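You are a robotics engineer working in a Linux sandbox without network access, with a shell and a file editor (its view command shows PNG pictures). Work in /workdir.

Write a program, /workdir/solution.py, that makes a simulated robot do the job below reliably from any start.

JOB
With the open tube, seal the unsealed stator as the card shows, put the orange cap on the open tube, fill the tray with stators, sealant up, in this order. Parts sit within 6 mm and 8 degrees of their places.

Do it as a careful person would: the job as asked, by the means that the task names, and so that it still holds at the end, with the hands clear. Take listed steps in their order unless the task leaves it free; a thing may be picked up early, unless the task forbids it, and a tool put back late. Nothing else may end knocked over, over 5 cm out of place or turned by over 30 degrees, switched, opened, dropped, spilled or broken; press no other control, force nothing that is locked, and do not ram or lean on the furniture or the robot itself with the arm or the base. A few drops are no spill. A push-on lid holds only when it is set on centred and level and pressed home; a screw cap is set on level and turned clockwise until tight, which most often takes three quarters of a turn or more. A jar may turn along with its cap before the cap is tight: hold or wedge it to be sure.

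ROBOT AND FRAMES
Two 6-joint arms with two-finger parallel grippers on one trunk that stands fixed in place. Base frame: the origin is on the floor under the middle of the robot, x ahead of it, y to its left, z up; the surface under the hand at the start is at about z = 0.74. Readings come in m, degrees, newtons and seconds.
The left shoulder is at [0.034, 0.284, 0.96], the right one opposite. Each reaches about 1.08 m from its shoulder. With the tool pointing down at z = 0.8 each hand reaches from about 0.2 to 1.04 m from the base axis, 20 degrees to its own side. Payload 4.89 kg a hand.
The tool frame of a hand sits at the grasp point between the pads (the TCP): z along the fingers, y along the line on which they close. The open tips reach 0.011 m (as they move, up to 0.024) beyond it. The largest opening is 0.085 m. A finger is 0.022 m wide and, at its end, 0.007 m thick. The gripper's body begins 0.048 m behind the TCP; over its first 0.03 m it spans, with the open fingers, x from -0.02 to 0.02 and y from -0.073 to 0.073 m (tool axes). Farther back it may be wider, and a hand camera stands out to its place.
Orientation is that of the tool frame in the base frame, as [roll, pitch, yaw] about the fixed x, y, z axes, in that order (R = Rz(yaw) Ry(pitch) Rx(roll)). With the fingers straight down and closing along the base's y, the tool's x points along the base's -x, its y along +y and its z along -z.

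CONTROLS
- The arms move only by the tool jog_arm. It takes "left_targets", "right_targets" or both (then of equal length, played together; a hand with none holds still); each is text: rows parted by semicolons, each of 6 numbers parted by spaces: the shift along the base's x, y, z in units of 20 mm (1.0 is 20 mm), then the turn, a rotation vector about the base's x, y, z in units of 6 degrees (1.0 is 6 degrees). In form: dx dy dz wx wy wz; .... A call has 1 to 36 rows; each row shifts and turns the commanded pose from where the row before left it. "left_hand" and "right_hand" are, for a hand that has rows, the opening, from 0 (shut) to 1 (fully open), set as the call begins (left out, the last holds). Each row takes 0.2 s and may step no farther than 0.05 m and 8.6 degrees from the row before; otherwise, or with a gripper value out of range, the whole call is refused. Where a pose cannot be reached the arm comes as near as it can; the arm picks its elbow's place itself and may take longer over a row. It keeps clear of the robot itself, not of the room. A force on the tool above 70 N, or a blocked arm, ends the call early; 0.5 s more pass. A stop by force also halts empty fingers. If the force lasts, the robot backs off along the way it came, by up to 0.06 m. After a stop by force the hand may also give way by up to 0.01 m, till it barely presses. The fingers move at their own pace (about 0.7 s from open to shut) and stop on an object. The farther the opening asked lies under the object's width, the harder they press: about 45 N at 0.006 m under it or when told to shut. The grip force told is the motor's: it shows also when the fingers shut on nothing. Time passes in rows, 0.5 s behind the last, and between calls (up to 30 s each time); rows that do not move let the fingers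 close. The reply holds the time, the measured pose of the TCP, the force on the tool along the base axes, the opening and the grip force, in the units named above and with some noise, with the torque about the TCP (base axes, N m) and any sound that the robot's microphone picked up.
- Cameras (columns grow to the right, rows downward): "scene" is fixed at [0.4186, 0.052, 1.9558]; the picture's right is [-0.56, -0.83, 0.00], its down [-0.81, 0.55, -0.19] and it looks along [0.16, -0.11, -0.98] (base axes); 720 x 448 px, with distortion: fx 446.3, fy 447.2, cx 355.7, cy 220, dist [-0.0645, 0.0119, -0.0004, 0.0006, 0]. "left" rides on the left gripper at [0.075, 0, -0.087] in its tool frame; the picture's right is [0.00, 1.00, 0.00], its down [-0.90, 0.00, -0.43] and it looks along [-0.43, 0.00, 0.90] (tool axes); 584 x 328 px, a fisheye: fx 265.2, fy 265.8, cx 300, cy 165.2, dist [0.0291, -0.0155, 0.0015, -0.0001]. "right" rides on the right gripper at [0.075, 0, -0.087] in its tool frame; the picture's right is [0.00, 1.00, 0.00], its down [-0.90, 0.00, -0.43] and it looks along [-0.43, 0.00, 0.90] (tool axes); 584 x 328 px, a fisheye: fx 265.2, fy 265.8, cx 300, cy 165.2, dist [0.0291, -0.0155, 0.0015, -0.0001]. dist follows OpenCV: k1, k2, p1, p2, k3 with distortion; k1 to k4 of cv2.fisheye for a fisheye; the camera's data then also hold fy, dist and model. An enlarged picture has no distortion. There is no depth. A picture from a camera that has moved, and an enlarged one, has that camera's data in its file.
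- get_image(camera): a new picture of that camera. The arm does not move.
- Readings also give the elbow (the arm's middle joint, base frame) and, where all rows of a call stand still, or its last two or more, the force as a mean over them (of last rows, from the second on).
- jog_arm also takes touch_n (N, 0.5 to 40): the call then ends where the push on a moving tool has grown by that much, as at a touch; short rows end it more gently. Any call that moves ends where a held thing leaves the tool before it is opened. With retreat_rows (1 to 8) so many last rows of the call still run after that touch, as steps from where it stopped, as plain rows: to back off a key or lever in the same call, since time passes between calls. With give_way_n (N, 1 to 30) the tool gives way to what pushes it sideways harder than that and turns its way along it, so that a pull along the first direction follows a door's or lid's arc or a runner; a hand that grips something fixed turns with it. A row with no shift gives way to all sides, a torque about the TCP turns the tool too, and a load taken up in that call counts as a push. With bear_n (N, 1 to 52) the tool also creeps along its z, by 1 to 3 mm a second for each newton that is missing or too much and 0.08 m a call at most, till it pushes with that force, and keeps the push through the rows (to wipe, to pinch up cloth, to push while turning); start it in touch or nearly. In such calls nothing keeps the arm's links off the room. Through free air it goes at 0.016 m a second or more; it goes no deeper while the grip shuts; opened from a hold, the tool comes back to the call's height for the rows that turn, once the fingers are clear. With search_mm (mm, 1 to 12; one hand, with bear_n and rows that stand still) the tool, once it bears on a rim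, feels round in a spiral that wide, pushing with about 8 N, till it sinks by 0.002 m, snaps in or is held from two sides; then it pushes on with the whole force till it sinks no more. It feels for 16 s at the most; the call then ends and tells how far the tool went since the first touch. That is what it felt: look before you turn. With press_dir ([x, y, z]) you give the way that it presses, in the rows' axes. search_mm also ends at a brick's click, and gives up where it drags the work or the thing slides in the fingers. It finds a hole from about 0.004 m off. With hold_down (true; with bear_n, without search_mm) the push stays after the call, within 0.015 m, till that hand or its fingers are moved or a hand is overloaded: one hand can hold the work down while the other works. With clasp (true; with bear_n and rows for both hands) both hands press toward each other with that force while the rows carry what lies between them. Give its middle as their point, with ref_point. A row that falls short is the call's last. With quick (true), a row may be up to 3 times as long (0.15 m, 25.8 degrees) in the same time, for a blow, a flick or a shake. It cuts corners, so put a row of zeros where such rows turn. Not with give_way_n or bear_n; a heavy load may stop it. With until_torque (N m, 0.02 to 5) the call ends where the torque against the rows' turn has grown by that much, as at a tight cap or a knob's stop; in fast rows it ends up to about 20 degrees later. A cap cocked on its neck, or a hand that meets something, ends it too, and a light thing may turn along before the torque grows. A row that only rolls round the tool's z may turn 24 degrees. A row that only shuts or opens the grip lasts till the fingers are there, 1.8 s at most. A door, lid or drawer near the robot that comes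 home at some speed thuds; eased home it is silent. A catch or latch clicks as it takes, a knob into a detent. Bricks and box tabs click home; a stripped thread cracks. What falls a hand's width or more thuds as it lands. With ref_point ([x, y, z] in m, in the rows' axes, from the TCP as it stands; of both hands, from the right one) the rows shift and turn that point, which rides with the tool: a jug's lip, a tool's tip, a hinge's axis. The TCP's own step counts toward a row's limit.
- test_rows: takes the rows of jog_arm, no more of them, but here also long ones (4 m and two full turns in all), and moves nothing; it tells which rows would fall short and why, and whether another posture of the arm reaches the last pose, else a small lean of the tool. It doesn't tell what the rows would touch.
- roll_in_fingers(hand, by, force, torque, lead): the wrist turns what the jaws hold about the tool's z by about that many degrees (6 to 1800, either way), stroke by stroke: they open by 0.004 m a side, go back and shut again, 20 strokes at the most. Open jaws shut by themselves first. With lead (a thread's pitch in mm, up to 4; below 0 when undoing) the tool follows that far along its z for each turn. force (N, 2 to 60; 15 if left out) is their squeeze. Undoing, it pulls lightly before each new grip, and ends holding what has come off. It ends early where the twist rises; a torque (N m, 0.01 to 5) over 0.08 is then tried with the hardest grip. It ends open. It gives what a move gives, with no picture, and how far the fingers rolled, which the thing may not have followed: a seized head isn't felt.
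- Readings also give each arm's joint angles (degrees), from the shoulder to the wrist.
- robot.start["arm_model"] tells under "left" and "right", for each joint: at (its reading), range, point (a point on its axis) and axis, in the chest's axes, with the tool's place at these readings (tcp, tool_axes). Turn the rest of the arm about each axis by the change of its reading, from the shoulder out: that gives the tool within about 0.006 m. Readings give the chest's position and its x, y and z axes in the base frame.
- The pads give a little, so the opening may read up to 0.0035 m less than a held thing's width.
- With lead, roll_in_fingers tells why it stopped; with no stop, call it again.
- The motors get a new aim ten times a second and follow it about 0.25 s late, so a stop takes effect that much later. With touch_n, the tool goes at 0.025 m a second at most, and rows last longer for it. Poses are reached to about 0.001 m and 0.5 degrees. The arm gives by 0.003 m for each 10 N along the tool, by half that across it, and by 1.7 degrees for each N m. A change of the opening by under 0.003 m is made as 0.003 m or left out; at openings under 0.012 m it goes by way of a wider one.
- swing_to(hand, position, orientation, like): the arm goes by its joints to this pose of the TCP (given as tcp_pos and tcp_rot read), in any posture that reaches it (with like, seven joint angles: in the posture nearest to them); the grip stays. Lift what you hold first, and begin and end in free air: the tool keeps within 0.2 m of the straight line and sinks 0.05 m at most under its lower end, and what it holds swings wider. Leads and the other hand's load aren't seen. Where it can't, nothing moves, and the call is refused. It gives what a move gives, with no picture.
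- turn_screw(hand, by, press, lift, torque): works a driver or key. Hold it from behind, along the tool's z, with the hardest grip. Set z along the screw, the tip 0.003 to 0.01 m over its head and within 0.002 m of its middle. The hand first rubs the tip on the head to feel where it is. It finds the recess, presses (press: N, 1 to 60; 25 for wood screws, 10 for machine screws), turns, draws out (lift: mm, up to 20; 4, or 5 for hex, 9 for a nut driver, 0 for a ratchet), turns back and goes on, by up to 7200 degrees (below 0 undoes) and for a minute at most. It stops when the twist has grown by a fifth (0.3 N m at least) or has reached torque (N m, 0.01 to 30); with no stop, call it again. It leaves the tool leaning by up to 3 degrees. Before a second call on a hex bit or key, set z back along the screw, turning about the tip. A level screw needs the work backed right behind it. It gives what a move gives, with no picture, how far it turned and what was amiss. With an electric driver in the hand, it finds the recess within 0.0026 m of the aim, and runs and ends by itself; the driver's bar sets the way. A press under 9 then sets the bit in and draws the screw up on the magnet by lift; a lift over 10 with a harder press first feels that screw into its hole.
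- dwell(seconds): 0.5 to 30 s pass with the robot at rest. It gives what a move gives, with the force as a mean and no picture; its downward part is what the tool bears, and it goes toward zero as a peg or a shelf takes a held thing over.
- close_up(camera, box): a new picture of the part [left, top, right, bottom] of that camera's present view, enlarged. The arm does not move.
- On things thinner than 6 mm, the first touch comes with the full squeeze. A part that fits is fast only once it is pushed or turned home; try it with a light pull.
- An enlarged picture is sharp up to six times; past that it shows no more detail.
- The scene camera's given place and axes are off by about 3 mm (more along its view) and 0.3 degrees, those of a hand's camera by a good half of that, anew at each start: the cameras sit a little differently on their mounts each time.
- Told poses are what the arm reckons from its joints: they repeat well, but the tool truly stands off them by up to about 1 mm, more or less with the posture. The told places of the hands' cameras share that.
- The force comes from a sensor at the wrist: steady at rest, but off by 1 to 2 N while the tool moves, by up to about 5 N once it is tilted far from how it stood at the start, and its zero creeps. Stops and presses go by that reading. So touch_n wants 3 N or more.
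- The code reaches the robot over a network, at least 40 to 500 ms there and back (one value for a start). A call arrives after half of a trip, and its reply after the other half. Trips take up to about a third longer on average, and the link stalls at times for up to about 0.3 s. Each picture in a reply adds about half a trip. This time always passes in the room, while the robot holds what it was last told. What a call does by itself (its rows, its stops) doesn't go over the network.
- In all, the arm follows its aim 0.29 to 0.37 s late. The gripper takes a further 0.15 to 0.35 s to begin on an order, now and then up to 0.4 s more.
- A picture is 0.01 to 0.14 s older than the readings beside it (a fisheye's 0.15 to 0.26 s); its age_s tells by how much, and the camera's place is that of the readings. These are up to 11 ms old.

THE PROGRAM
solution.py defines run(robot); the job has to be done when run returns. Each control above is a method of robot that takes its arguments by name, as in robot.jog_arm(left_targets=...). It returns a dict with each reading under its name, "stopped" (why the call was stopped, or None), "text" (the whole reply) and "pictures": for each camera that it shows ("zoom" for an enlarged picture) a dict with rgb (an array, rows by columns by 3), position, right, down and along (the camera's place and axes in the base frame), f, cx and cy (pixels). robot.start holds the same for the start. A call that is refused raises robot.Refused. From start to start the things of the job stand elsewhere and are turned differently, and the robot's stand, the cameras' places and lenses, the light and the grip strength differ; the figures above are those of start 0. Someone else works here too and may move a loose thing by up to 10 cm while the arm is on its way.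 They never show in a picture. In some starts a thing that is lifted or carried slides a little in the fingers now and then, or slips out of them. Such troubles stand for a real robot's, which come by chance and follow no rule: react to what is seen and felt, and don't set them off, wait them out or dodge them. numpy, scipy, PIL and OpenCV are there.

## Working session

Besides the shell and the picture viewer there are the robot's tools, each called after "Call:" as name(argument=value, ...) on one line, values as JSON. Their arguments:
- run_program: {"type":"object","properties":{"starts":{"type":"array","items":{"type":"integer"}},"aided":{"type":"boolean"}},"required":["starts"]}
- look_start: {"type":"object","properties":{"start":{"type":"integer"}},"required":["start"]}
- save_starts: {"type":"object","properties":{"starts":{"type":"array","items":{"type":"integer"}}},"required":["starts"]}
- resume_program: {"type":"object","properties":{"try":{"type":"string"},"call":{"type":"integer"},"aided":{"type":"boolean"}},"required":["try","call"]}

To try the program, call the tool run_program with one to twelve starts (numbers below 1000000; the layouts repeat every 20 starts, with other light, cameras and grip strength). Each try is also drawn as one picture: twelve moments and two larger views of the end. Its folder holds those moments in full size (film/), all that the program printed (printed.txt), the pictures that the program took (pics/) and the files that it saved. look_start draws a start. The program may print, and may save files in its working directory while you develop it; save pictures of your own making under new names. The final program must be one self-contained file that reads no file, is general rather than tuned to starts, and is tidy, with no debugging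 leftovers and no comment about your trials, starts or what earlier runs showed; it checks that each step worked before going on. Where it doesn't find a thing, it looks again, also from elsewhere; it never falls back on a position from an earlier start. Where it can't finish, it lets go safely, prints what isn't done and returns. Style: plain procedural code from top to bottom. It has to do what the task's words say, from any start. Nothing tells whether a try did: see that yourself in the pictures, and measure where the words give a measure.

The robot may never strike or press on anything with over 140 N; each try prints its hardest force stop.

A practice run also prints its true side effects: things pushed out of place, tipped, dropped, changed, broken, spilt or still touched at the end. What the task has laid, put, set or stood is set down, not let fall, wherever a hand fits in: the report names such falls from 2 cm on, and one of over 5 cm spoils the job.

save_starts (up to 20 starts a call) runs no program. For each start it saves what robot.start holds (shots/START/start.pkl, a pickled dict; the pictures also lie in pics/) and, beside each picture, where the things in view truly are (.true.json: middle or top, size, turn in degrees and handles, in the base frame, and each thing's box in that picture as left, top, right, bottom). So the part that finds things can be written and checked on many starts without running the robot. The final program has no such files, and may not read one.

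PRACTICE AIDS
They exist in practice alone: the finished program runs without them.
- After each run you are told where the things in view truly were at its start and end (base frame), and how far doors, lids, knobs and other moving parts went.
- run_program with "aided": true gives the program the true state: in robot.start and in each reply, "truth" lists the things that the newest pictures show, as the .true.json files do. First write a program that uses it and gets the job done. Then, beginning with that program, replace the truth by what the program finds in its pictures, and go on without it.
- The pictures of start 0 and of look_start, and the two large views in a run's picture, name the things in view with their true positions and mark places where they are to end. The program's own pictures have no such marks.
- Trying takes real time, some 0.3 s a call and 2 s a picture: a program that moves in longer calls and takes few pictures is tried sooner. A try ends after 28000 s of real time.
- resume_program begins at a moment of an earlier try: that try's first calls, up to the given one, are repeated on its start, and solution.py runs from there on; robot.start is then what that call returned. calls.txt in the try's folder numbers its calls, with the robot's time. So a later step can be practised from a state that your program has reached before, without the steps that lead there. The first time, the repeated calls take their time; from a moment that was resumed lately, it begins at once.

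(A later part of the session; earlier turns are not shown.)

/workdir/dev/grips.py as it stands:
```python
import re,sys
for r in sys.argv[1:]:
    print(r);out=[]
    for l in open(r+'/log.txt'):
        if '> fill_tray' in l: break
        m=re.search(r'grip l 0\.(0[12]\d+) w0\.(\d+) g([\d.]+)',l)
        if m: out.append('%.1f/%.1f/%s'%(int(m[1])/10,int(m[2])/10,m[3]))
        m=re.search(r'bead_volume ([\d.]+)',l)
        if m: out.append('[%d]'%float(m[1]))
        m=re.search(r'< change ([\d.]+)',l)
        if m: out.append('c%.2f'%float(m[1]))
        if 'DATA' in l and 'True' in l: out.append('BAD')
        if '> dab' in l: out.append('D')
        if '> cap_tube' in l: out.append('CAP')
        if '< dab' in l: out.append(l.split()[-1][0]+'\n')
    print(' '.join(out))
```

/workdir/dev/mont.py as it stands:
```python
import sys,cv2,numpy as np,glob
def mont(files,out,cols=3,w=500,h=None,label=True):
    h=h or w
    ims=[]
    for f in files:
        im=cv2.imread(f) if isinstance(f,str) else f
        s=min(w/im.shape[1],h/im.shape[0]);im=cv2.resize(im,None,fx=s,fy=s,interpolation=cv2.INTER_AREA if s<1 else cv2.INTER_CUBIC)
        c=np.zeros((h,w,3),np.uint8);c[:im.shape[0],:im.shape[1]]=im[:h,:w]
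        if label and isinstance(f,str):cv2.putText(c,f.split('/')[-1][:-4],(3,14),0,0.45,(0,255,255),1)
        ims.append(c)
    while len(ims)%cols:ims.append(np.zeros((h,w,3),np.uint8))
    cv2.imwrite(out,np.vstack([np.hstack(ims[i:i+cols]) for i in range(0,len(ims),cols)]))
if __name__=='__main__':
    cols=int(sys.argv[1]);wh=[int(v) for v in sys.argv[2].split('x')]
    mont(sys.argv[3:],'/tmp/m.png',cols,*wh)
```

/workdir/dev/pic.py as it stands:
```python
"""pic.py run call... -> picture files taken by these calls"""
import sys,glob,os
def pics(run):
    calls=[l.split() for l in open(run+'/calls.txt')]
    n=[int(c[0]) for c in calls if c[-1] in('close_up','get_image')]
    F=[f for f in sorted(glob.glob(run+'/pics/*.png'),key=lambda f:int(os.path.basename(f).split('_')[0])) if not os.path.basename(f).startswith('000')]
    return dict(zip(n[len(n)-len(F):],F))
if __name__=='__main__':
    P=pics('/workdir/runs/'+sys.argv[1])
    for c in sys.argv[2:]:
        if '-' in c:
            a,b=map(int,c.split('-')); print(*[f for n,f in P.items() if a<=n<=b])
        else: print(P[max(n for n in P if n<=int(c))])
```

Call:
run_program(starts=[108,109,110,111,112,113,114,115])

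```text
start 108: the program ran to its end; ended at 1924 s after 1166 calls; force stops 0; side effects: none; picture: runs/043_start108/film.png
truly, at the start (base frame, m): open tube middle [0.472, 0.139, 0.75], turned -91.0 degrees; unsealed stator middle [0.49, -0.016, 0.753], turned -9.0 degrees; taped stator middle [0.452, 0.353, 0.753], turned -11.0 degrees; taped stator middle [0.675, 0.318, 0.753], turned -103.0 degrees; taped stator middle [0.802, 0.371, 0.753], turned 157.0 degrees; taped stator middle [0.535, 0.532, 0.753], turned 177.0 degrees; taped stator middle [0.564, 0.339, 0.753], turned -14.0 degrees; taped stator middle [0.809, 0.53, 0.753], turned -39.0 degrees; taped stator middle [0.477, -0.244, 0.753], turned 18.0 degrees; taped stator middle [0.594, -0.312, 0.753], turned -4.0 degrees; taped stator middle [0.862, -0.399, 0.753], turned -4.0 degrees; taped stator middle [0.539, -0.512, 0.753], turned -177.0 degrees; taped stator middle [0.736, -0.429, 0.753], turned 100.0 degrees; orange cap middle [0.442, -0.167, 0.76], turned -95.0 degrees; batch stator tray middle [0.76, 0.02, 0.758], turned 0.0 degrees
truly, at the end (base frame, m): open tube middle [0.472, 0.141, 0.75], turned -92.0 degrees; unsealed stator middle [0.49, -0.016, 0.753], turned -9.0 degrees; taped stator middle [0.642, 0.072, 0.754], turned -11.0 degrees; taped stator middle [0.881, 0.181, 0.754], turned -102.0 degrees; taped stator middle [0.762, 0.18, 0.754], turned 66.0 degrees; taped stator middle [0.763, 0.072, 0.754], turned -179.0 degrees; taped stator middle [0.881, 0.07, 0.754], turned -14.0 degrees; taped stator middle [0.642, 0.181, 0.754], turned -40.0 degrees; taped stator middle [0.477, -0.244, 0.753], turned 18.0 degrees; taped stator middle [0.879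, -0.147, 0.754], turned -4.0 degrees; taped stator middle [0.759, -0.148, 0.754], turned 10.0 degrees; taped stator middle [0.881, -0.037, 0.754], turned 3.0 degrees; taped stator middle [0.641, -0.145, 0.754], turned 11.0 degrees; yellow plug middle [0.485, 0.68, 0.746], turned 90.0 degrees; green plug middle [0.55, 0.69, 0.746], turned 90.0 degrees; white plug middle [0.615, 0.68, 0.746], turned 90.0 degrees
Not done: filling the tray (only 10 stators are seated).

start 109: the program ran to its end; ended at 874 s after 571 calls; force stops 0; side effects: none; picture: runs/043_start109/film.png
truly, at the start (base frame, m): open tube middle [0.512, -0.038, 0.75], turned -94.0 degrees; unsealed stator middle [0.476, -0.209, 0.753], turned -6.0 degrees; taped stator middle [0.466, 0.17, 0.753], turned 156.0 degrees; taped stator middle [0.732, 0.193, 0.753], turned 83.0 degrees; taped stator middle [0.844, 0.175, 0.753], turned -168.0 degrees; taped stator middle [0.59, 0.422, 0.753], turned -73.0 degrees; taped stator middle [0.611, 0.236, 0.753], turned 7.0 degrees; taped stator middle [0.757, 0.334, 0.753], turned -118.0 degrees; taped stator middle [0.481, -0.449, 0.753], turned -73.0 degrees; taped stator middle [0.61, -0.424, 0.753], turned -83.0 degrees; taped stator middle [0.776, -0.44, 0.753], turned -111.0 degrees; taped stator middle [0.497, -0.608, 0.753], turned 111.0 degrees; taped stator middle [0.682, -0.61, 0.753], turned 152.0 degrees; orange cap middle [0.471, -0.343, 0.76], turned -98.0 degrees; batch stator tray middle [0.76, -0.13, 0.758], turned 0.0 degrees
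truly, at the end (base frame, m): open tube middle [0.514, -0.039, 0.75], turned -95.0 degrees; unsealed stator middle [0.476, -0.209, 0.753], turned -6.0 degrees; taped stator middle [0.466, 0.17, 0.753], turned 156.0 degrees; taped stator middle [0.732, 0.193, 0.753], turned 83.0 degrees; taped stator middle [0.844, 0.175, 0.753], turned -168.0 degrees; taped stator middle [0.59, 0.422, 0.753], turned -73.0 degrees; taped stator middle [0.611, 0.236, 0.753], turned 7.0 degrees; taped stator middle [0.757, 0.334, 0.753], turned -118.0 degrees; taped stator middle [0.481, -0.449, 0.753], turned -73.0 degrees; taped stator middle [0.61, -0.424, 0.753], turned -83.0 degrees; taped stator middle [0.776, -0.44, 0.753], turned -111.0 degrees; taped stator middle [0.497, -0.608, 0.753], turned 111.0 degrees; taped stator middle [0.682, -0.61, 0.753], turned 152.0 degrees; yellow plug middle [0.485, 0.53, 0.746], turned 90.0 degrees; orange cap middle [0.471, -0.343, 0.76], turned -98.0 degrees; green plug middle [0.55, 0.54, 0.746], turned 90.0 degrees
Not done: sealing the stator, capping the tube, filling the tray (1 joints are still bare).

start 110: the program ran to its end; ended at 1224 s after 779 calls; force stops 0; side effects: none; picture: runs/043_start110/film.png
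truly, at the start (base frame, m): open tube middle [0.467, 0.065, 0.75], turned -87.0 degrees; unsealed stator middle [0.482, -0.117, 0.753], turned 143.0 degrees; taped stator middle [0.496, 0.238, 0.753], turned 106.0 degrees; taped stator middle [0.616, 0.21, 0.753], turned -86.0 degrees; taped stator middle [0.893, 0.222, 0.753], turned -7.0 degrees; taped stator middle [0.583, 0.469, 0.753], turned 114.0 degrees; taped stator middle [0.738, 0.255, 0.753], turned 90.0 degrees; taped stator middle [0.752, 0.421, 0.753], turned 119.0 degrees; taped stator middle [0.508, -0.392, 0.753], turned -14.0 degrees; taped stator middle [0.628, -0.395, 0.753], turned 7.0 degrees; taped stator middle [0.868, -0.436, 0.753], turned 124.0 degrees; taped stator middle [0.488, -0.605, 0.753], turned 159.0 degrees; taped stator middle [0.647, -0.543, 0.753], turned -173.0 degrees; orange cap middle [0.458, -0.242, 0.76], turned -91.0 degrees; batch stator tray middle [0.76, -0.08, 0.758], turned 0.0 degrees; white plug middle [0.615, 0.58, 0.746], turned 90.0 degrees
truly, at the end (base frame, m): open tube middle [0.465, 0.066, 0.75], turned -88.0 degrees; taped stator middle [0.639, -0.245, 0.754], turned -142.0 degrees; unsealed stator middle [0.64, -0.138, 0.754], turned 146.0 degrees; taped stator middle [0.639, -0.027, 0.754], turned 106.0 degrees; taped stator middle [0.882, 0.084, 0.754], turned -58.0 degrees; taped stator middle [0.88, -0.026, 0.754], turned -8.0 degrees; taped stator middle [0.762, -0.027, 0.754], turned 112.0 degrees; taped stator middle [0.762, 0.084, 0.754], turned -1.0 degrees; taped stator middle [0.642, 0.082, 0.754], turned 119.0 degrees; taped stator middle [0.759, -0.138, 0.754], turned -14.0 degrees; taped stator middle [0.88, -0.247, 0.754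], turned 8.0 degrees; taped stator middle [0.76, -0.247, 0.754], turned -146.0 degrees; taped stator middle [0.88, -0.137, 0.754], turned -128.0 degrees; yellow plug middle [0.485, 0.58, 0.746], turned 90.0 degrees; green plug middle [0.55, 0.59, 0.746], turned 90.0 degrees; white plug middle [0.615, 0.58, 0.746], turned 90.0 degrees

start 111: the program ran to its end; ended at 662 s after 408 calls; force stops 0; side effects: none; picture: runs/043_start111/film.png
truly, at the start (base frame, m): open tube middle [0.465, 0.062, 0.75], turned -83.0 degrees; unsealed stator middle [0.429, -0.094, 0.753], turned 7.0 degrees; taped stator middle [0.476, 0.249, 0.753], turned -127.0 degrees; taped stator middle [0.618, 0.217, 0.753], turned -90.0 degrees; taped stator middle [0.836, 0.236, 0.753], turned 152.0 degrees; taped stator middle [0.442, 0.38, 0.753], turned 77.0 degrees; taped stator middle [0.65, 0.373, 0.753], turned -21.0 degrees; taped stator middle [0.779, 0.432, 0.753], turned -80.0 degrees; taped stator middle [0.496, -0.427, 0.753], turned -157.0 degrees; taped stator middle [0.618, -0.452, 0.753], turned 64.0 degrees; taped stator middle [0.783, -0.399, 0.753], turned 125.0 degrees; taped stator middle [0.483, -0.571, 0.753], turned 65.0 degrees; taped stator middle [0.769, -0.594, 0.753], turned 173.0 degrees; batch stator tray middle [0.71, -0.08, 0.758], turned 0.0 degrees; orange cap middle [0.481, -0.245, 0.76], turned -87.0 degrees; sealing card middle [1.028, -0.056, 0.873], turned -91.0 degrees
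truly, at the end (base frame, m): open tube middle [0.465, 0.06, 0.75], turned -83.0 degrees; unsealed stator middle [0.429, -0.094, 0.753], turned 7.0 degrees; taped stator middle [0.476, 0.249, 0.753], turned -127.0 degrees; taped stator middle [0.618, 0.217, 0.753], turned -90.0 degrees; taped stator middle [0.836, 0.236, 0.753], turned 152.0 degrees; taped stator middle [0.442, 0.38, 0.753], turned 77.0 degrees; taped stator middle [0.65, 0.373, 0.753], turned -21.0 degrees; taped stator middle [0.779, 0.432, 0.753], turned -80.0 degrees; taped stator middle [0.496, -0.427, 0.753], turned -157.0 degrees; taped stator middle [0.618, -0.452, 0.753], turned 64.0 degrees; taped stator middle [0.783, -0.399, 0.753], turned 125.0 degrees; taped stator middle [0.483, -0.571, 0.753], turned 65.0 degrees; taped stator middle [0.769, -0.594, 0.753], turned 173.0 degrees; yellow plug middle [0.435, 0.58, 0.746], turned 90.0 degrees; green plug middle [0.5, 0.59, 0.746], turned 90.0 degrees; orange cap middle [0.481, -0.245, 0.76], turned -87.0 degrees
Not done: sealing the stator, capping the tube, filling the tray (2 joints are still bare).

start 112: the program ran to its end; ended at 985 s after 605 calls; force stops 0; side effects: none; picture: runs/043_start112/film.png
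truly, at the start (base frame, m): open tube middle [0.426, 0.008, 0.75], turned -89.0 degrees; unsealed stator middle [0.433, -0.204, 0.753], turned -146.0 degrees; taped stator middle [0.462, 0.21, 0.753], turned -66.0 degrees; taped stator middle [0.594, 0.183, 0.753], turned -100.0 degrees; taped stator middle [0.827, 0.177, 0.753], turned 31.0 degrees; taped stator middle [0.457, 0.391, 0.753], turned -16.0 degrees; taped stator middle [0.6, 0.323, 0.753], turned -106.0 degrees; taped stator middle [0.885, 0.314, 0.753], turned -88.0 degrees; taped stator middle [0.471, -0.491, 0.753], turned 171.0 degrees; taped stator middle [0.588, -0.482, 0.753], turned 18.0 degrees; taped stator middle [0.727, -0.421, 0.753], turned -7.0 degrees; taped stator middle [0.453, -0.638, 0.753], turned -162.0 degrees; taped stator middle [0.692, -0.609, 0.753], turned 164.0 degrees; orange cap middle [0.409, -0.299, 0.76], turned -93.0 degrees; batch stator tray middle [0.71, -0.13, 0.758], turned 0.0 degrees
truly, at the end (base frame, m): open tube middle [0.425, 0.009, 0.75], turned -89.0 degrees; taped stator middle [0.588, -0.3, 0.754], turned -152.0 degrees; unsealed stator middle [0.707, -0.188, 0.754], turned -146.0 degrees; taped stator middle [0.584, -0.078, 0.754], turned -67.0 degrees; taped stator middle [0.824, 0.031, 0.754], turned -100.0 degrees; taped stator middle [0.704, -0.08, 0.754], turned 31.0 degrees; taped stator middle [0.584, 0.03, 0.754], turned -15.0 degrees; taped stator middle [0.707, 0.033, 0.754], turned 164.0 degrees; taped stator middle [0.583, -0.189, 0.754], turned -89.0 degrees; taped stator middle [0.826, -0.189, 0.754], turned 169.0 degrees; taped stator middle [0.707, -0.299, 0.754], turned 108.0 degrees; taped stator middle [0.828, -0.3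, 0.754], turned 22.0 degrees; taped stator middle [0.827, -0.079, 0.754], turned -162.0 degrees; yellow plug middle [0.435, 0.53, 0.746], turned 90.0 degrees; green plug middle [0.5, 0.54, 0.746], turned 90.0 degrees; white plug middle [0.565, 0.53, 0.746], turned 90.0 degrees

start 113: the program ran to its end; ended at 1294 s after 694 calls; force stops 0; side effects: none; picture: runs/043_start113/film.png
truly, at the start (base frame, m): open tube middle [0.43, 0.095, 0.75], turned -91.0 degrees; unsealed stator middle [0.446, -0.094, 0.753], turned -39.0 degrees; taped stator middle [0.454, 0.278, 0.753], turned -150.0 degrees; taped stator middle [0.637, 0.293, 0.753], turned -74.0 degrees; taped stator middle [0.766, 0.28, 0.753], turned -153.0 degrees; taped stator middle [0.437, 0.476, 0.753], turned 117.0 degrees; taped stator middle [0.59, 0.484, 0.753], turned -113.0 degrees; taped stator middle [0.766, 0.415, 0.753], turned -48.0 degrees; taped stator middle [0.48, -0.34, 0.753], turned 17.0 degrees; taped stator middle [0.608, -0.35, 0.753], turned 11.0 degrees; taped stator middle [0.799, -0.408, 0.753], turned 158.0 degrees; taped stator middle [0.466, -0.514, 0.753], turned -116.0 degrees; taped stator middle [0.625, -0.5, 0.753], turned 54.0 degrees; batch stator tray middle [0.71, -0.03, 0.758], turned 0.0 degrees; orange cap middle [0.4, -0.211, 0.76], turned -95.0 degrees; sealing card middle [1.021, -0.027, 0.873], turned -91.0 degrees
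truly, at the end (base frame, m): open tube middle [0.431, 0.097, 0.75], turned -92.0 degrees; taped stator middle [0.59, -0.196, 0.754], turned -22.0 degrees; unsealed stator middle [0.591, -0.085, 0.754], turned -38.0 degrees; taped stator middle [0.591, 0.021, 0.754], turned -151.0 degrees; taped stator middle [0.711, 0.132, 0.754], turned -165.0 degrees; taped stator middle [0.833, 0.132, 0.754], turned -156.0 degrees; taped stator middle [0.711, 0.022, 0.754], turned 117.0 degrees; taped stator middle [0.831, 0.022, 0.754], turned -112.0 degrees; taped stator middle [0.59, 0.131, 0.754], turned -48.0 degrees; taped stator middle [0.71, -0.198, 0.754], turned 107.0 degrees; taped stator middle [0.831, -0.198, 0.754], turned 11.0 degrees; taped stator middle [0.832, -0.087, 0.754], turned 158.0 degrees; taped stator middle [0.711, -0.085, 0.754], turned -71.0 degrees; yellow plug middle [0.435, 0.63, 0.746], turned 90.0 degrees; green plug middle [0.5, 0.64, 0.746], turned 90.0 degrees; white plug middle [0.565, 0.63, 0.746], turned 90.0 degrees

start 114: the program ran to its end; ended at 1041 s after 689 calls; force stops 0; side effects: none; picture: runs/043_start114/film.png
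truly, at the start (base frame, m): open tube middle [0.401, 0.059, 0.75], turned -86.0 degrees; unsealed stator middle [0.385, -0.119, 0.753], turned 84.0 degrees; taped stator middle [0.429, 0.274, 0.753], turned 126.0 degrees; taped stator middle [0.59, 0.21, 0.753], turned -89.0 degrees; taped stator middle [0.686, 0.206, 0.753], turned 0.0 degrees; taped stator middle [0.441, 0.467, 0.753], turned 171.0 degrees; taped stator middle [0.558, 0.356, 0.753], turned -59.0 degrees; taped stator middle [0.7, 0.416, 0.753], turned 47.0 degrees; taped stator middle [0.389, -0.415, 0.753], turned -173.0 degrees; taped stator middle [0.587, -0.382, 0.753], turned 31.0 degrees; taped stator middle [0.785, -0.398, 0.753], turned 170.0 degrees; taped stator middle [0.414, -0.553, 0.753], turned -43.0 degrees; taped stator middle [0.657, -0.579, 0.753], turned -75.0 degrees; orange cap middle [0.399, -0.248, 0.76], turned -90.0 degrees; batch stator tray middle [0.66, -0.08, 0.758], turned 0.0 degrees
truly, at the end (base frame, m): open tube middle [0.401, 0.061, 0.75], turned -86.0 degrees; unsealed stator middle [0.543, -0.246, 0.754], turned 84.0 degrees; taped stator middle [0.54, 0.08, 0.754], turned 126.0 degrees; taped stator middle [0.658, 0.082, 0.754], turned -148.0 degrees; taped stator middle [0.778, 0.081, 0.754], turned 46.0 degrees; taped stator middle [0.78, -0.028, 0.754], turned 171.0 degrees; taped stator middle [0.539, -0.029, 0.754], turned -58.0 degrees; taped stator middle [0.659, -0.03, 0.754], turned 47.0 degrees; taped stator middle [0.662, -0.135, 0.754], turned -173.0 degrees; taped stator middle [0.78, -0.246, 0.754], turned 31.0 degrees; taped stator middle [0.543, -0.136, 0.754], turned 169.0 degrees; taped stator middle [0.783, -0.135, 0.754],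 turned -43.0 degrees; taped stator middle [0.661, -0.246, 0.754], turned -59.0 degrees; yellow plug middle [0.385, 0.58, 0.746], turned 90.0 degrees; green plug middle [0.45, 0.59, 0.746], turned 90.0 degrees; white plug middle [0.515, 0.58, 0.746], turned 90.0 degrees

start 115: the program ran to its end; ended at 231 s after 141 calls; force stops 0; side effects: none; picture: runs/043_start115/film.png
truly, at the start (base frame, m): open tube middle [0.457, 0.067, 0.75], turned -82.0 degrees; unsealed stator middle [0.461, -0.132, 0.753], turned 179.0 degrees; taped stator middle [0.489, 0.246, 0.753], turned -10.0 degrees; taped stator middle [0.6, 0.214, 0.753], turned -88.0 degrees; taped stator middle [0.869, 0.251, 0.753], turned -71.0 degrees; taped stator middle [0.471, 0.416, 0.753], turned -163.0 degrees; taped stator middle [0.636, 0.439, 0.753], turned 149.0 degrees; taped stator middle [0.786, 0.409, 0.753], turned -114.0 degrees; taped stator middle [0.404, -0.43, 0.753], turned -54.0 degrees; taped stator middle [0.66, -0.378, 0.753], turned -173.0 degrees; taped stator middle [0.725, -0.525, 0.753], turned -81.0 degrees; taped stator middle [0.412, -0.545, 0.753], turned -2.0 degrees; taped stator middle [0.607, -0.521, 0.753], turned -135.0 degrees; orange cap middle [0.475, -0.24, 0.76], turned -86.0 degrees; batch stator tray middle [0.71, -0.08, 0.758], turned 0.0 degrees
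truly, at the end (base frame, m): open tube middle [0.539, 0.027, 0.786], turned -136.0 degrees; unsealed stator middle [0.461, -0.132, 0.753], turned 179.0 degrees; taped stator middle [0.489, 0.246, 0.753], turned -10.0 degrees; taped stator middle [0.6, 0.214, 0.753], turned -88.0 degrees; taped stator middle [0.869, 0.251, 0.753], turned -71.0 degrees; taped stator middle [0.471, 0.416, 0.753], turned -163.0 degrees; taped stator middle [0.636, 0.439, 0.753], turned 149.0 degrees; taped stator middle [0.786, 0.409, 0.753], turned -114.0 degrees; taped stator middle [0.404, -0.43, 0.753], turned -54.0 degrees; taped stator middle [0.66, -0.378, 0.753], turned -173.0 degrees; taped stator middle [0.725, -0.525, 0.753], turned -81.0 degrees; taped stator middle [0.412, -0.545, 0.753], turned -2.0 degrees; taped stator middle [0.607, -0.521, 0.753], turned -135.0 degrees; yellow plug middle [0.435, 0.58, 0.746], turned 90.0 degrees; green plug middle [0.5, 0.59, 0.746], turned 90.0 degrees; orange cap middle [0.475, -0.24, 0.76], turned -86.0 degrees
Not done: sealing the stator, capping the tube, filling the tray (the tube could not be reached).
```

```bash
cd /workdir; python3 dev/grips.py runs/043_start* | cut -c1-260
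```

```text
runs/043_start108
[2] 25.8/29.7/7.4 [2] 24.0/29.2/14.1 [18] 24.1/29.2/13.1 [33] 26.1/29.7/6.2 [33] 26.1/29.7/7.8 D [29] c0.73 [2] 1
 [2] 23.2/29.2/16.2 [47] 26.0/29.7/7.8 D [42] c0.78 [4] 1
 [5] [5] 23.8/29.2/13.6 [26] 24.3/29.2/11.3 [31] 25.9/29.2/7.8 D [31] c0.64 [2] 1
 [3] 23.5/29.2/13.7 [33] 25.9/29.2/7.0 D [31] c0.78 [2] 1
 [2] 23.5/28.9/13.4 [29] 25.7/29.2/7.1 D [26] c0.70 [2] 1
 [2] 23.2/28.9/13.8 [31] 25.6/29.2/8.2 [14] [31] [31] 26.0/29.2/7.6 D [27] c0.47 [2] 0
 [2] 23.9/29.2/13.1 [14] 23.9/29.2/13.5 [31] 26.0/29.2/6.9 D [31] 0
 [15] 23.9/29.2/13.6 [35] 26.0/29.7/8.3 D [35] c0.69 [2] 1
 [3] 23.8/29.2/13.6 [31] 26.0/29.2/7.9 D [29] c0.53 [2] 0
 [3] 24.0/29.2/13.0 [18] 24.1/29.2/13.1 [33] 26.1/29.7/7.9 D [29] c0.71 [2] 1
 [3] 23.8/29.2/13.9 [29] 26.0/29.7/7.4 D [29] c0.40 [2] 0
 [3] 23.5/29.2/15.7 [42] 26.1/29.7/7.0 D [39] c0.66 [2] 1
 CAP [3] 26.3/29.7/8.0 [2] [2]
runs/043_start109
[2] 25.8/29.2/10.8 [5] 25.3/29.2/15.2 [24] 25.7/29.2/10.8 [26] 25.4/29.2/11.5 [35] 26.6/29.2/8.1 D [33] c0.74 [9] 1
 [9] 25.2/28.9/14.6 [27] 26.5/29.2/6.3 D [26] c0.68 [10] 0
 [11] [12] 24.6/29.2/15.5 [39] 26.6/29.2/5.8 D [35] c0.82 [3] 1
 [2] 24.0/29.2/19.5 [77] 26.6/29.2/6.7 D [73] c0.76 [2] 1
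 [3] [2] 24.7/29.2/14.8 [33] 26.6/29.2/6.4 D [31] c0.84 [2] 1
 [2] 24.5/29.2/18.6 [44] 26.8/29.2/6.8 D 0
 [29] [44] 26.8/29.7/9.0 D [42] c0.85 [3] 1
 [2] 25.2/29.2/14.8 [26] 25.5/29.2/14.5 [47] 26.8/29.2/8.9 D [42] c0.74 [3] 1
 [2] [2] 25.5/29.2/10.3 [9] 25.0/29.2/14.9 [27] 26.7/29.2/6.0 [29] 26.5/29.2/8.0 D [29] c0.45 [3] 0
 [2] 24.8/29.2/15.0 [29] 26.7/29.2/6.5 D [27] N
 [29] 26.6/29.2/8.1 D [31] c0.74 [3] 1
 [2] [2] 24.9/29.2/14.6 [27] 26.7/29.2/6.2 D [26] c0.37 [4] 0
 [3] [3] 24.6/29.2/15.3 [42] 26.6/29.7/6.5 D [42] N
 [44] 26.7/29.2/7.6 D [42] c0.52 [7] 0
 [8] 24.9/28.9/14.4 [27] 26.4/29.2/10.3 26.9/29.2/5.2 [27] 26.6/29.7/8.2 D [27] N
 [26] 25.6/29.2/10.8 [31] 26.6/29.2/8.5 D [31] N
 [31] 26.8/29.2/8.4 D 0
 [31] 26.8/29.7/5.9 D [29] N

runs/043_start110
[2] 25.8/29.1/7.9 [3] 24.4/29.1/11.8 [9] 24.0/29.1/14.4 [29] 26.1/29.1/7.4 D [31] c0.74 [3] 1
 [2] [2] 23.9/29.1/13.4 [19] 24.1/29.1/14.3 [42] 26.2/29.1/6.9 D [39] c0.73 [3] 1
 [2] [2] 23.7/29.1/13.3 [17] 23.8/29.1/13.9 [39] 26.0/29.1/7.0 D [42] c0.86 [3] 1
 [3] [2] 23.4/29.1/14.4 [26] 24.1/29.1/12.4 [37] 25.9/29.1/7.5 D [42] N
 [39] 26.1/29.1/6.3 D [37] c0.74 [2] 1
 [2] 23.2/29.1/17.2 [52] 26.1/29.1/7.7 D [47] c0.68 [3] 1
 [2] 24.0/29.1/14.4 [29] 26.2/29.1/7.8 D [27] c0.53 [3] 0
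 [2] 24.3/29.1/12.4 [14] 24.1/29.1/11.7 [29] 25.9/29.1/6.6 D [29] c0.75 [3] 1
 [2] 23.3/29.1/14.4 [22] [22] 23.9/29.1/14.5 [47] 26.0/29.1/7.2 D [47] c0.66 [3] 1
 [2] 23.6/29.1/14.0 [22] 24.1/29.1/12.6 [33] 25.9/29.1/6.9 D [33] c0.53 [3] 0
 [2] 23.2/29.1/14.5 [26] 24.0/29.1/14.5 [52] 26.1/29.1/7.1 D [47] c0.69 [2] 1
 CAP [3] 26.1/29.6/8.3 [3] [2]
runs/043_start111
[2] 25.8/29.2/6.9 [3] 23.9/29.2/13.8 [17] 24.1/29.2/13.5 [35] 26.1/29.2/8.1 D [33] c0.69 [3] 1
 [2] 24.0/29.2/13.8 [29] 26.2/29.2/8.2 D [29] c0.76 [2] 1
 [2] 24.3/29.2/12.5 [18] 24.5/29.2/14.0 [39] 26.3/29.2/8.5 D [35] c0.64 [3] 1
 [3] 24.6/29.2/12.7 [14] 24.5/29.2/13.7 [33] 26.4/29.2/7.8 D [33] c0.86 [2] 1
 [8] [3] 24.5/29.2/13.9 [21] 24.8/29.2/10.8 [26] 24.6/29.2/13.4 [42] 26.3/29.5/7.7 D [44] c0.78 [2] 1
 [2] 24.2/29.2/12.9 [17] 24.2/29.2/13.9 [35] 26.2/29.5/8.4 D [35] c0.41 [2] 0
 [3] 24.2/29.2/13.7 [33] 26.2/29.5/8.9 D [31] c0.53 [2] 0
 [2] 24.6/29.2/12.1 [15] 24.5/29.2/13.2 [29] 26.3/29.2/7.9 D [29] N
 [29] 26.5/29.2/6.7 D [27] N
 [29] 26.4/29.5/7.5 D [29] N
 [29] 26.7/29.2/6.6 D [27] N
 [29] 26.5/29.5/7.5 D [26] N

runs/043_start112
[2] 25.8/29.2/12.3 [10] 25.6/29.2/12.2 [18] 25.5/29.2/12.6 [42] 26.7/29.2/9.0 D [44] c0.78 [3] 1
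 [2] 25.6/29.2/11.4 [7] 25.2/29.2/13.9 [24] 25.5/29.2/12.6 [49] 26.8/29.2/7.7 D [44] c0.80 [3] 1
 [2] 25.4/29.2/12.6 [29] 26.7/29.2/6.7 D [27] c0.71 [3] 1
 [3] 25.2/29.2/14.9 [27] 26.8/29.2/8.8 D [26] c0.72 [2] 1
 [2] [2] 25.6/29.2/11.7 [9] 25.3/29.2/14.1 [22] 25.5/29.2/12.4 [49] 26.7/29.2/7.5 D [47] c0.59 [2] 1
 [2] 25.3/29.2/15.9 [33] 26.8/29.2/6.6 D [31] c0.76 [3] 1
 [2] [2] 25.1/29.2/15.6 [29] 26.8/29.2/9.4 26.9/29.2/6.8 D [29] c0.80 [3] 1
 [2] 25.3/29.2/15.4 [26] 25.8/29.2/12.5 [37] 26.8/29.2/7.5 D [39] c0.53 [3] 0
 [2] 25.2/29.2/15.1 [31] 26.8/29.2/7.6 D [31] c0.68 [2] 1
 CAP [3] 26.8/29.7/10.4 27.4/29.7/7.9 [3] [2]
runs/043_start113
[2] 25.8/29.2/13.1 [19] 26.0/29.2/10.9 [27] 26.8/29.2/9.7 26.9/29.2/8.8 D [26] c0.64 [3] 1
 [5] 26.1/29.2/11.1 [9] 25.7/29.2/10.7 [13] 25.3/29.2/14.9 [39] 26.8/29.2/6.1 D [37] c0.76 [2] 1
 [2] 24.9/29.2/15.2 [37] [37] 26.7/29.2/6.5 D [35] c0.71 [2] 1
 [3] 24.8/29.2/15.8 [49] 26.7/29.2/6.3 D [49] c0.76 [2] 1
 [2] [3] 24.9/29.2/15.3 [27] 26.7/29.2/6.3 D [24] c0.51 [2] 0
 [3] 24.6/29.2/16.0 [39] 26.7/29.2/6.5 D [37] c0.63 [2] 1
 [2] 24.6/29.2/15.1 [55] 26.6/29.2/5.9 D [52] c0.68 [3] 1
 [2] [3] 24.5/29.2/15.6 [47] 26.5/29.2/8.4 D [42] c0.63 [2] 1
 [3] 25.3/29.2/15.2 [33] 26.8/29.2/5.7 D [29] c0.62 [2] 1
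 CAP [2] 26.6/29.5/9.8 27.1/29.5/8.0 [2] [4]
runs/043_start114
[2] 25.8/29.2/8.9 [2] 24.7/29.2/9.6 [2] 23.5/29.2/11.7 [19] 23.7/29.2/12.5 [42] 25.7/29.2/8.9 D [37] c0.53 [3] 0
 [2] 23.9/29.2/11.8 [19] 24.1/29.2/11.9 [24] 24.1/29.2/11.9 [35] 25.9/29.2/7.5 D [33] c0.55 [2] 0
 [2] 23.5/29.2/11.9 [21] 23.8/29.2/12.1 [44] 25.7/29.2/9.2 D [42] c0.68 [2] 1
 [2] 24.1/29.2/12.4 [13] 24.0/29.2/11.1 [26] 24.2/29.2/11.1 [37] 25.7/29.2/8.1 D [35] c0.80 [2] 1
 [2] 23.7/29.2/11.1 [14] 23.5/29.2/12.1 [35] 25.6/29.2/9.0 D [33] c0.81 [2] 1
 [2] 23.8/29.2/11.7 [13] [14] 23.7/29.2/11.7 [26] 24.0/29.2/11.3 [31] 25.7/29.2/8.1 D [27] c0.79 [3] 1
 [2] 23.4/29.2/11.5 [12] 23.0/28.8/14.9 [31] 25.5/29.2/7.6 D [29] c0.65 [2] 1
 [2] 22.7/29.2/15.4 [22] 23.3/29.2/12.2 [44] 25.6/29.2/8.2 D [39] c0.54 [2] 0
 [2] 23.1/29.2/12.0 [19] 23.3/29.2/12.1 [37] 25.5/29.2/9.3 26.0/29.2/6.8 D [33] c0.48 [3] 0
 [2] 23.5/29.2/11.8 [10] 23.1/29.2/15.2 [35] 25.8/29.2/7.0 D [31] c0.32 [2] 0
 [2] 22.9/29.2/16.0 [37] 25.9/29.2/7.3 D [35] c0.31 [2] 0
 CAP [3] 26.1/29.5/8.4 [67] [2]
runs/043_start115
[2] 25.8/29.2/12.9 [17] 25.8/29.2/12.5 [26] 25.9/29.2/12.9 [39] 26.8/29.2/6.9 D [37] c0.66 [2] 1
 [3] 25.2/29.2/15.7 [26] 25.7/29.2/14.0 [44] 26.8/29.2/7.0 D 0
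 [63]
```

```bash
cd /workdir && for k in 109 110 111 114; do echo == $k; awk '/> seal_joints/{s=1;n=0} /> dab/{d=1} /< dab/{d=0} /fit stator_model/{ if(s&&n<2){n++;print "SIGHT",$0} else if(d) print }' runs/043_start$k/log.txt | sed 's/fit stator_model//; s/  */ /g; s/0\.74 //; s/ 0\. 0\. //' | awk '{printf "%s | ", $0} END{print ""}' | cut -c1-2200; done
```

```text
== 109
SIGHT 57.6 #25 ([ 0.4767 -0.2077 -6.6848],0.5902) | SIGHT 57.6 #26 ([ 0.4763 -0.2098 -6.6012],0.5731) |  97.7 #54 ([ 0.4762 -0.2097 -6.8052],0.5751) |  133.8 #83 ([ 0.4761 -0.2096 -6.3139],0.5519) |  172.6 #114 ([ 0.4765 -0.2099 -7.0947],0.5507) |  209.9 #143 ([ 0.4761 -0.2097 -6.2646],0.5432) |  248.8 #174 ([ 0.4764 -0.2099 -7.1034],0.5359) |  296.2 #210 ([ 0.4764 -0.2097 -7.1144],0.5002) |  336.2 #242 ([ 0.4763 -0.2098 -7.031],0.5227) |  399.0 #289 ([ 0.4765 -0.2099 -7.3756],0.4602) |  435.8 #318 ([ 0.4755 -0.2125 -11.526],0.3202) | SIGHT 471.4 #331 ([ 0.4773 -0.2077 -6.2191],0.5305) | SIGHT 471.4 #332 ([ 0.4757 -0.2094 -6.4535],0.4613) |  496.1 #347 ([ 0.4763 -0.2094 -7.0718],0.4434) |  534.6 #378 ([ 0.4758 -0.2093 -6.2348],0.4478) |  573.4 #409 ([ 0.4752 -0.2124 -11.4626],0.3206) | SIGHT 609.0 #422 ([ 0.4771 -0.2081 -6.2499],0.5194) | SIGHT 609.0 #423 ([ 0.4759 -0.2096 -6.4291],0.4567) |  635.4 #439 ([ 0.4758 -0.2095 -6.2655],0.442) |  695.4 #483 ([ 0.4753 -0.2125 -11.4821],0.3115) | SIGHT 730.9 #496 ([ 0.4773 -0.2078 -6.1564],0.4967) | SIGHT 730.9 #497 ([ 0.4754 -0.2125 -11.4068],0.3216) |  760.2 #516 ([ 0.476 -0.2094 -6.1451],0.4386) | SIGHT 795.7 #529 ([ 0.477 -0.2082 -6.2998],0.495) | SIGHT 795.7 #530 ([ 0.4759 -0.2094 -6.2089],0.4509) |  843.7 #559 ([ 0.4753 -0.2122 -11.6047],0.3145) | 
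== 110
SIGHT 57.9 #26 ([ 0.4852 -0.1161 0.7353 143.1382],0.3967) | SIGHT 57.9 #27 ([ 0.4796 -0.1141 0.7353 142.4935],0.4814) |  94.5 #52 ([ 0.4797 -0.114 0.7353 142.3993],0.4744) |  136.5 #86 ([ 0.4796 -0.114 0.7353 143.4971],0.4413) |  178.1 #120 ([ 0.4796 -0.1139 0.7353 143.4426],0.4741) |  219.0 #154 ([ 0.4773 -0.1159 0.7353 144.3098],0.4553) | SIGHT 254.0 #167 ([ 0.4801 -0.1188 144.4586],0.606) | SIGHT 254.0 #168 ([ 0.4797 -0.1201 144.393],0.4991) |  280.4 #184 ([ 0.4797 -0.1201 144.2828],0.4939) |  317.2 #213 ([ 0.4796 -0.1199 144.2655],0.4537) |  354.6 #242 ([ 0.4793 -0.12 145.0779],0.4432) |  395.3 #274 ([ 0.4795 -0.12 144.448],0.4644) |  436.3 #308 ([ 0.4797 -0.1202 144.4602],0.4703) |  476.6 #340 ([ 0.4799 -0.1203 144.8983],0.4312) |  516.7 #372 ([ 0.4801 -0.1204 144.7264],0.4344) | 
== 111
SIGHT 55.9 #25 ([ 0.4293 -0.0941 6.6077],0.6022) | SIGHT 55.9 #26 ([ 0.4295 -0.0946 6.7985],0.5771) |  93.4 #51 ([ 0.4296 -0.0945 6.8258],0.5724) |  131.8 #80 ([ 0.4296 -0.0946 6.7214],0.5569) |  172.6 #112 ([ 0.4294 -0.0943 7.2421],0.5609) |  212.6 #144 ([ 0.43 -0.0947 7.1517],0.5505) |  258.1 #181 ([ 0.4298 -0.0946 7.1689],0.5443) |  298.6 #213 ([ 0.4299 -0.0947 7.1519],0.5444) |  336.7 #242 ([ 0.4299 -0.0947 7.0984],0.5437) |  377.0 #274 ([ 0.4269 -0.0871 -11.6857],0.2455) | SIGHT 412.7 #287 ([ 0.4293 -0.0939 6.6379],0.5435) | SIGHT 412.7 #288 ([ 0.4297 -0.0943 7.23],0.5043) |  440.1 #304 ([ 0.4266 -0.0872 -10.8478],0.2514) | SIGHT 475.5 #317 ([ 0.429 -0.0938 6.7708],0.5486) | SIGHT 475.5 #318 ([ 0.4297 -0.0943 7.2131],0.5055) |  503.0 #334 ([ 0.427 -0.087 -11.5346],0.2548) | SIGHT 538.5 #347 ([ 0.429 -0.094 6.7226],0.5469) | SIGHT 538.5 #348 ([ 0.4298 -0.0947 7.434],0.5034) |  568.8 #366 ([ 0.4268 -0.0874 -11.0646],0.2602) | SIGHT 604.1 #379 ([ 0.4292 -0.0941 6.8569],0.5455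) | SIGHT 604.1 #380 ([ 0.4298 -0.0949 7.1229],0.5101) |  631.4 #396 ([ 0.4264 -0.0872 -10.9033],0.2577) | 
== 114
SIGHT 53.1 #23 ([ 0.383 -0.1194 82.9129],0.5827) | SIGHT 53.1 #24 ([ 0.3848 -0.1182 83.9103],0.5321) |  93.3 #52 ([ 0.3846 -0.1182 84.0308],0.4778) |  138.3 #87 ([ 0.3846 -0.1182 84.103],0.4854) |  179.5 #119 ([ 0.3847 -0.1183 83.5238],0.4483) |  222.0 #154 ([ 0.3848 -0.1181 83.5502],0.4982) |  262.0 #186 ([ 0.3848 -0.118 83.5358],0.4972) |  306.4 #223 ([ 0.3849 -0.118 83.3385],0.48) |  345.2 #255 ([ 0.3848 -0.1181 83.2809],0.4557) |  385.4 #287 ([ 0.3848 -0.118 83.21],0.4375) |  428.9 #321 ([ 0.3848 -0.118 83.1259],0.4395) |  468.4 #353 ([ 0.3848 -0.1181 83.0848],0.4377) |  504.4 #382 ([ 0.3848 -0.1181 83.0449],0.4193) | 
```

```bash
cd /workdir && tail -75 runs/043_start115/log.txt | cut -c1-165 | head -52
```

```text
 144.8 #88     fit tube_model ([ 0.478  -0.0106  0.7593  0.8591  0.5034 -0.0917],0.4718)
 144.8 #88    < find_tube [ 0.478  -0.0106  0.7593  0.8591  0.5034 -0.0917]
 147.4 #89    move l [0.5538 0.0338 0.8054] [ 31. -40.] err [ 0.   0.3 -0.1] F[ 0.5  0.8 -1.7] w0.0452 g0.0
 148.7 #90    NOTE ['stopped in row 3 (left hand): the force on the tool changed by as much as was asked; the commanded pose now li']
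 148.7 #90    move l [0.5538 0.0338 0.7654] [ 31. -40.] err [ 0.   0.  33.8] F[ 0.2  0.8 -1.4] w0.0452 g0.1 FAIL
 149.7 #91    grip l 0.0450 w0.0452 g0.1
 149.7 #91    > find_tube ()
 151.2 #92     move l [0.5537 0.0348 0.86  ] [ 30. -40.] err [-0.3 -0.2 -0.4] F[ 0.   1.1 -1.9] w0.0452 g0.1
 153.5 #93     move l [ 0.5592 -0.0106  1.0595] [ -0. -25.] err [ 0.3  0.4 -0.1] F[ 0.6  0.5 -1. ] w0.0452 g0.0
 153.5 #94     fit tube_model ([ 0.4617 -0.0185  0.7593  0.8515  0.5183 -0.0796],0.569)
 156.5 #95     move l [0.5256 0.0204 0.9   ] [32. -0.] err [-0.5 -0.7 -0.1] F[0.2 0.  0.3] w0.0452 g0.0
 156.5 #96     fit tube_model ([ 0.4796 -0.0121  0.7593  0.8487  0.5201 -0.0958],0.4686)
 156.5 #96    < find_tube [ 0.4796 -0.0121  0.7593  0.8487  0.5201 -0.0958]
 159.1 #97    move l [0.5544 0.0338 0.8054] [ 31. -40.] err [ 0.4 -0.1  0.6] F[ 0.1  1.6 -1.4] w0.0452 g0.1
 160.6 #98    NOTE ['stopped in row 4 (left hand): the force on the tool changed by as much as was asked; the commanded pose now li']
 160.6 #98    move l [0.5544 0.0338 0.7654] [ 31. -40.] err [ 0.8  0.  33.3] F[-0.2  1.5 -0.4] w0.0452 g0.1 FAIL
 161.5 #99    grip l 0.0450 w0.0452 g0.6
 161.5 #99    > find_tube ()
 163.0 #100     move l [0.5552 0.0338 0.86  ] [ 31. -40.] err [-0.4 -0.1 -0.1] F[-0.3  0.7 -1.9] w0.0452 g0.0
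 165.4 #101     move l [ 0.5608 -0.0121  1.0595] [  0. -25.] err [-0.5  0.1 -0.1] F[ 0.8  1.  -1.5] w0.0452 g0.1
 165.4 #102     fit tube_model ([ 0.4631 -0.0198  0.7593  0.8511  0.516  -0.0963],0.5037)
 168.4 #103     move l [0.527  0.0189 0.9   ] [31.  0.] err [0.4 0.3 0.3] F[ 0.6  0.5 -0.1] w0.0452 g0.1
 168.4 #104     fit tube_model ([ 0.4806 -0.0141  0.7593  0.8366  0.5397 -0.0942],0.4694)
 168.4 #104    < find_tube [ 0.4806 -0.0141  0.7593  0.8366  0.5397 -0.0942]
 171.0 #105    move l [0.5544 0.0335 0.8054] [ 33. -40.] err [-0.1  0.7 -0.1] F[ 0.1 -0.1 -1.5] w0.0452 g0.0
 172.3 #106    NOTE ['stopped in row 3 (left hand): the force on the tool changed by as much as was asked; the commanded pose now li']
 172.3 #106    move l [0.5544 0.0335 0.7654] [ 33. -40.] err [ 0.1  0.7 34. ] F[ 0.2  0.9 -1.6] w0.0452 g0.0 FAIL
 173.2 #107    grip l 0.0450 w0.0452 g0.1
 173.2 #107    > find_tube ()
 174.8 #108     move l [0.5546 0.0343 0.86  ] [ 33. -40.] err [-0.9 -0.8 -0.3] F[ 0.3  1.1 -2.1] w0.0452 g0.0
 177.1 #109     move l [ 0.5618 -0.0141  1.0595] [ -0. -25.] err [0.8 0.2 0.4] F[ 0.6  1.  -0.6] w0.0452 g0.2
 177.1 #110     fit tube_model ([ 0.464  -0.022   0.7593  0.8029  0.5907 -0.0801],0.5461)
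 180.3 #111     move l [0.5242 0.0224 0.9   ] [36.  0.] err [-0.2  0.4  0.8] F[ 0.1 -0.3 -0.2] w0.0452 g0.1
 180.3 #112     fit tube_model ([ 0.4814 -0.0145  0.7593  0.8319  0.547  -0.0934],0.4713)
 180.3 #112    < find_tube [ 0.4814 -0.0145  0.7593  0.8319  0.547  -0.0934]
 182.9 #113    move l [0.5548 0.0338 0.8054] [ 33. -40.] err [-0.1 -0.4 -0.7] F[ 0.2  0.3 -1.8] w0.0452 g0.0
 184.3 #114    NOTE ['stopped in row 3 (left hand): the force on the tool changed by as much as was asked; the commanded pose now li']
 184.3 #114    move l [0.5548 0.0338 0.7654] [ 33. -40.] err [-0.1 -0.4 33.5] F[ 0.2  0.2 -1.1] w0.0452 g0.1 FAIL
 185.2 #115    grip l 0.0450 w0.0452 g0.2
 185.2 #115    > find_tube ()
 186.8 #116     move l [0.5547 0.0334 0.86  ] [ 33. -40.] err [-0.1 -0.1 -0.1] F[ 0.2  1.  -2.3] w0.0452 g0.1
 189.1 #117     move l [ 0.5626 -0.0145  1.0595] [  0. -25.] err [-0.3  0.2  0.5] F[ 0.2  0.2 -0.9] w0.0452 g0.1
 189.1 #118     fit tube_model ([ 0.4657 -0.0229  0.7593  0.7915  0.6055 -0.0829],0.5208)
 192.3 #119     move l [0.5251 0.0225 0.9   ] [37. -0.] err [-0.4  0.5 -0.2] F[ 0.2  0.6 -0.1] w0.0452 g0.1
 192.3 #120     fit tube_model ([ 0.4823 -0.0156  0.7593  0.8259  0.5564 -0.0912],0.4683)
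 192.3 #120    < find_tube [ 0.4823 -0.0156  0.7593  0.8259  0.5564 -0.0912]
 194.8 #121    move l [0.5551 0.0334 0.8054] [ 34. -40.] err [ 0.9 -0.8 -0. ] F[ 0.   0.7 -1.3] w0.0452 g0.1
 196.2 #122    NOTE ['stopped in row 4 (left hand): the force on the tool changed by as much as was asked; the commanded pose now li']
 196.2 #122    move l [0.5551 0.0334 0.7654] [ 34. -40.] err [ 0.9 -0.7 33.5] F[-0.1  1.  -0.3] w0.0452 g0.4 FAIL
 197.2 #123    grip l 0.0450 w0.0452 g0.4
 197.2 #123    > find_tube ()
 198.7 #124     move l [0.556  0.0327 0.86  ] [ 34. -40.] err [-0.1 -0.3 -0.6] F[-0.2  0.9 -2.6] w0.0452 g0.0
```

```bash
cd /workdir && grep -E " #(6[89]|7[0-9]|8[0-7]) " runs/043_start115/log.txt | cut -c1-185; python3 dev/mont.py 3 600x340 $(python3 dev/pic.py 043_start115 70-88)
```

```text
 116.2 #68    move l [0.4552 0.0671 0.7653] [ 98. -40.] err [-0.3  0.2  0.4] F[-0.5  0.4 -2.7] w0.0292 g6.8
 117.5 #69    grip l 0.0450 w0.0452 g0.1
 117.5 #69   < lay_tube None
 117.5 #69   > draw_bead ()
 117.5 #70    fit nozzle_model ([ 0.4689 -0.0197  0.76   -0.1514  0.9817 -0.1158],0.6692)
 117.5 #70    < bead_volume 3.263
 119.2 #71    grip l 0.0252 w0.0292 g15.7
 119.2 #71    < close_on_tube 15.7
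 120.9 #72    grip l 0.0360 w0.0360 g0.0
 120.9 #73    fit nozzle_model ([ 0.4689 -0.0202  0.7593 -0.1497  0.982  -0.1149],0.6716)
 120.9 #73    < bead_volume 26.1
 122.7 #74    grip l 0.0257 w0.0292 g14.0
 122.7 #74    < close_on_tube 14.0
 124.1 #75    grip l 0.0360 w0.0360 g0.1
 124.1 #76    fit nozzle_model ([ 0.4689 -0.0201  0.7593 -0.1507  0.9827 -0.1077],0.6719)
 124.1 #76    < bead_volume 44.62
 124.1 #76   < draw_bead None
 124.1 #76   > lift_tube ()
 126.5 #77    grip l 0.0268 w0.0292 g7.0
 126.5 #77    < close_on_tube 7.0
 127.8 #78    move l [0.4548 0.0673 0.796 ] [ 98. -40.] err [ 0.   0.  -0.3] F[-0.1  0.4 -3.8] w0.0292 g7.1
 127.8 #78   < lift_tube True
 127.8 #78   > dab ([  0.4608  -0.1324   0.74   178.7636   0.       0.    ],[  0.4599  -0.1321   0.74   179.672    0.       0.    ],[ 0.4815 -0.1234  0.7626])
 131.4 #79    NOTE ['stopped in row 16 (left hand): the held thing left the tool; the commanded pose is now the measured one']
 131.4 #79    move l [0.4983 0.0008 0.8613] [30. 22.] err [ 0.5 -1.   0.9] F[-0.1  0.   0.1] w0.0244 g0.2 FAIL
 131.4 #79   < dab 0
 131.4 #79   > lay_tube ()
 132.5 #80    grip l 0.0450 w0.0452 g0.0
 132.5 #80   < lay_tube None
 132.5 #80   > draw_bead ()
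 132.5 #81    fit nozzle_model ([ 0.467  -0.016   0.7807  0.5008  0.3002  0.8118],0.5191)
 132.5 #81    < bead_volume 63.91
 136.9 #82    NOTE ['stopped in row 17 (left hand): the force on the tool changed by as much as was asked; the commanded pose now l']
 136.9 #82    move l [0.5424 0.0292 0.7654] [ 31. -18.] err [-14.8  -9.5  33.8] F[ 0.5  1.6 -1.5] w0.0452 g0.1 FAIL
 137.8 #83    grip l 0.0450 w0.0452 g0.5
 137.8 #83    > find_tube ()
 139.3 #84     move l [0.5273 0.0194 0.86  ] [ 31. -18.] err [-0.3  0.1 -0.3] F[ 0.2  0.7 -1.4] w0.0452 g0.0
 141.7 #85     move l [ 0.5482 -0.016   1.0595] [  0. -25.] err [-0.4 -0.3  0.2] F[1.1 0.7 0. ] w0.0452 g0.0
 141.7 #86     fit tube_model ([ 0.461  -0.016   0.7593  0.8486  0.5218 -0.0869],0.5274)
 144.8 #87     move l [0.5247 0.0231 0.9   ] [31.  0.] err [0.3 0.1 0.2] F[-0.2  0.2  0.4] w0.0452 g0.1
```

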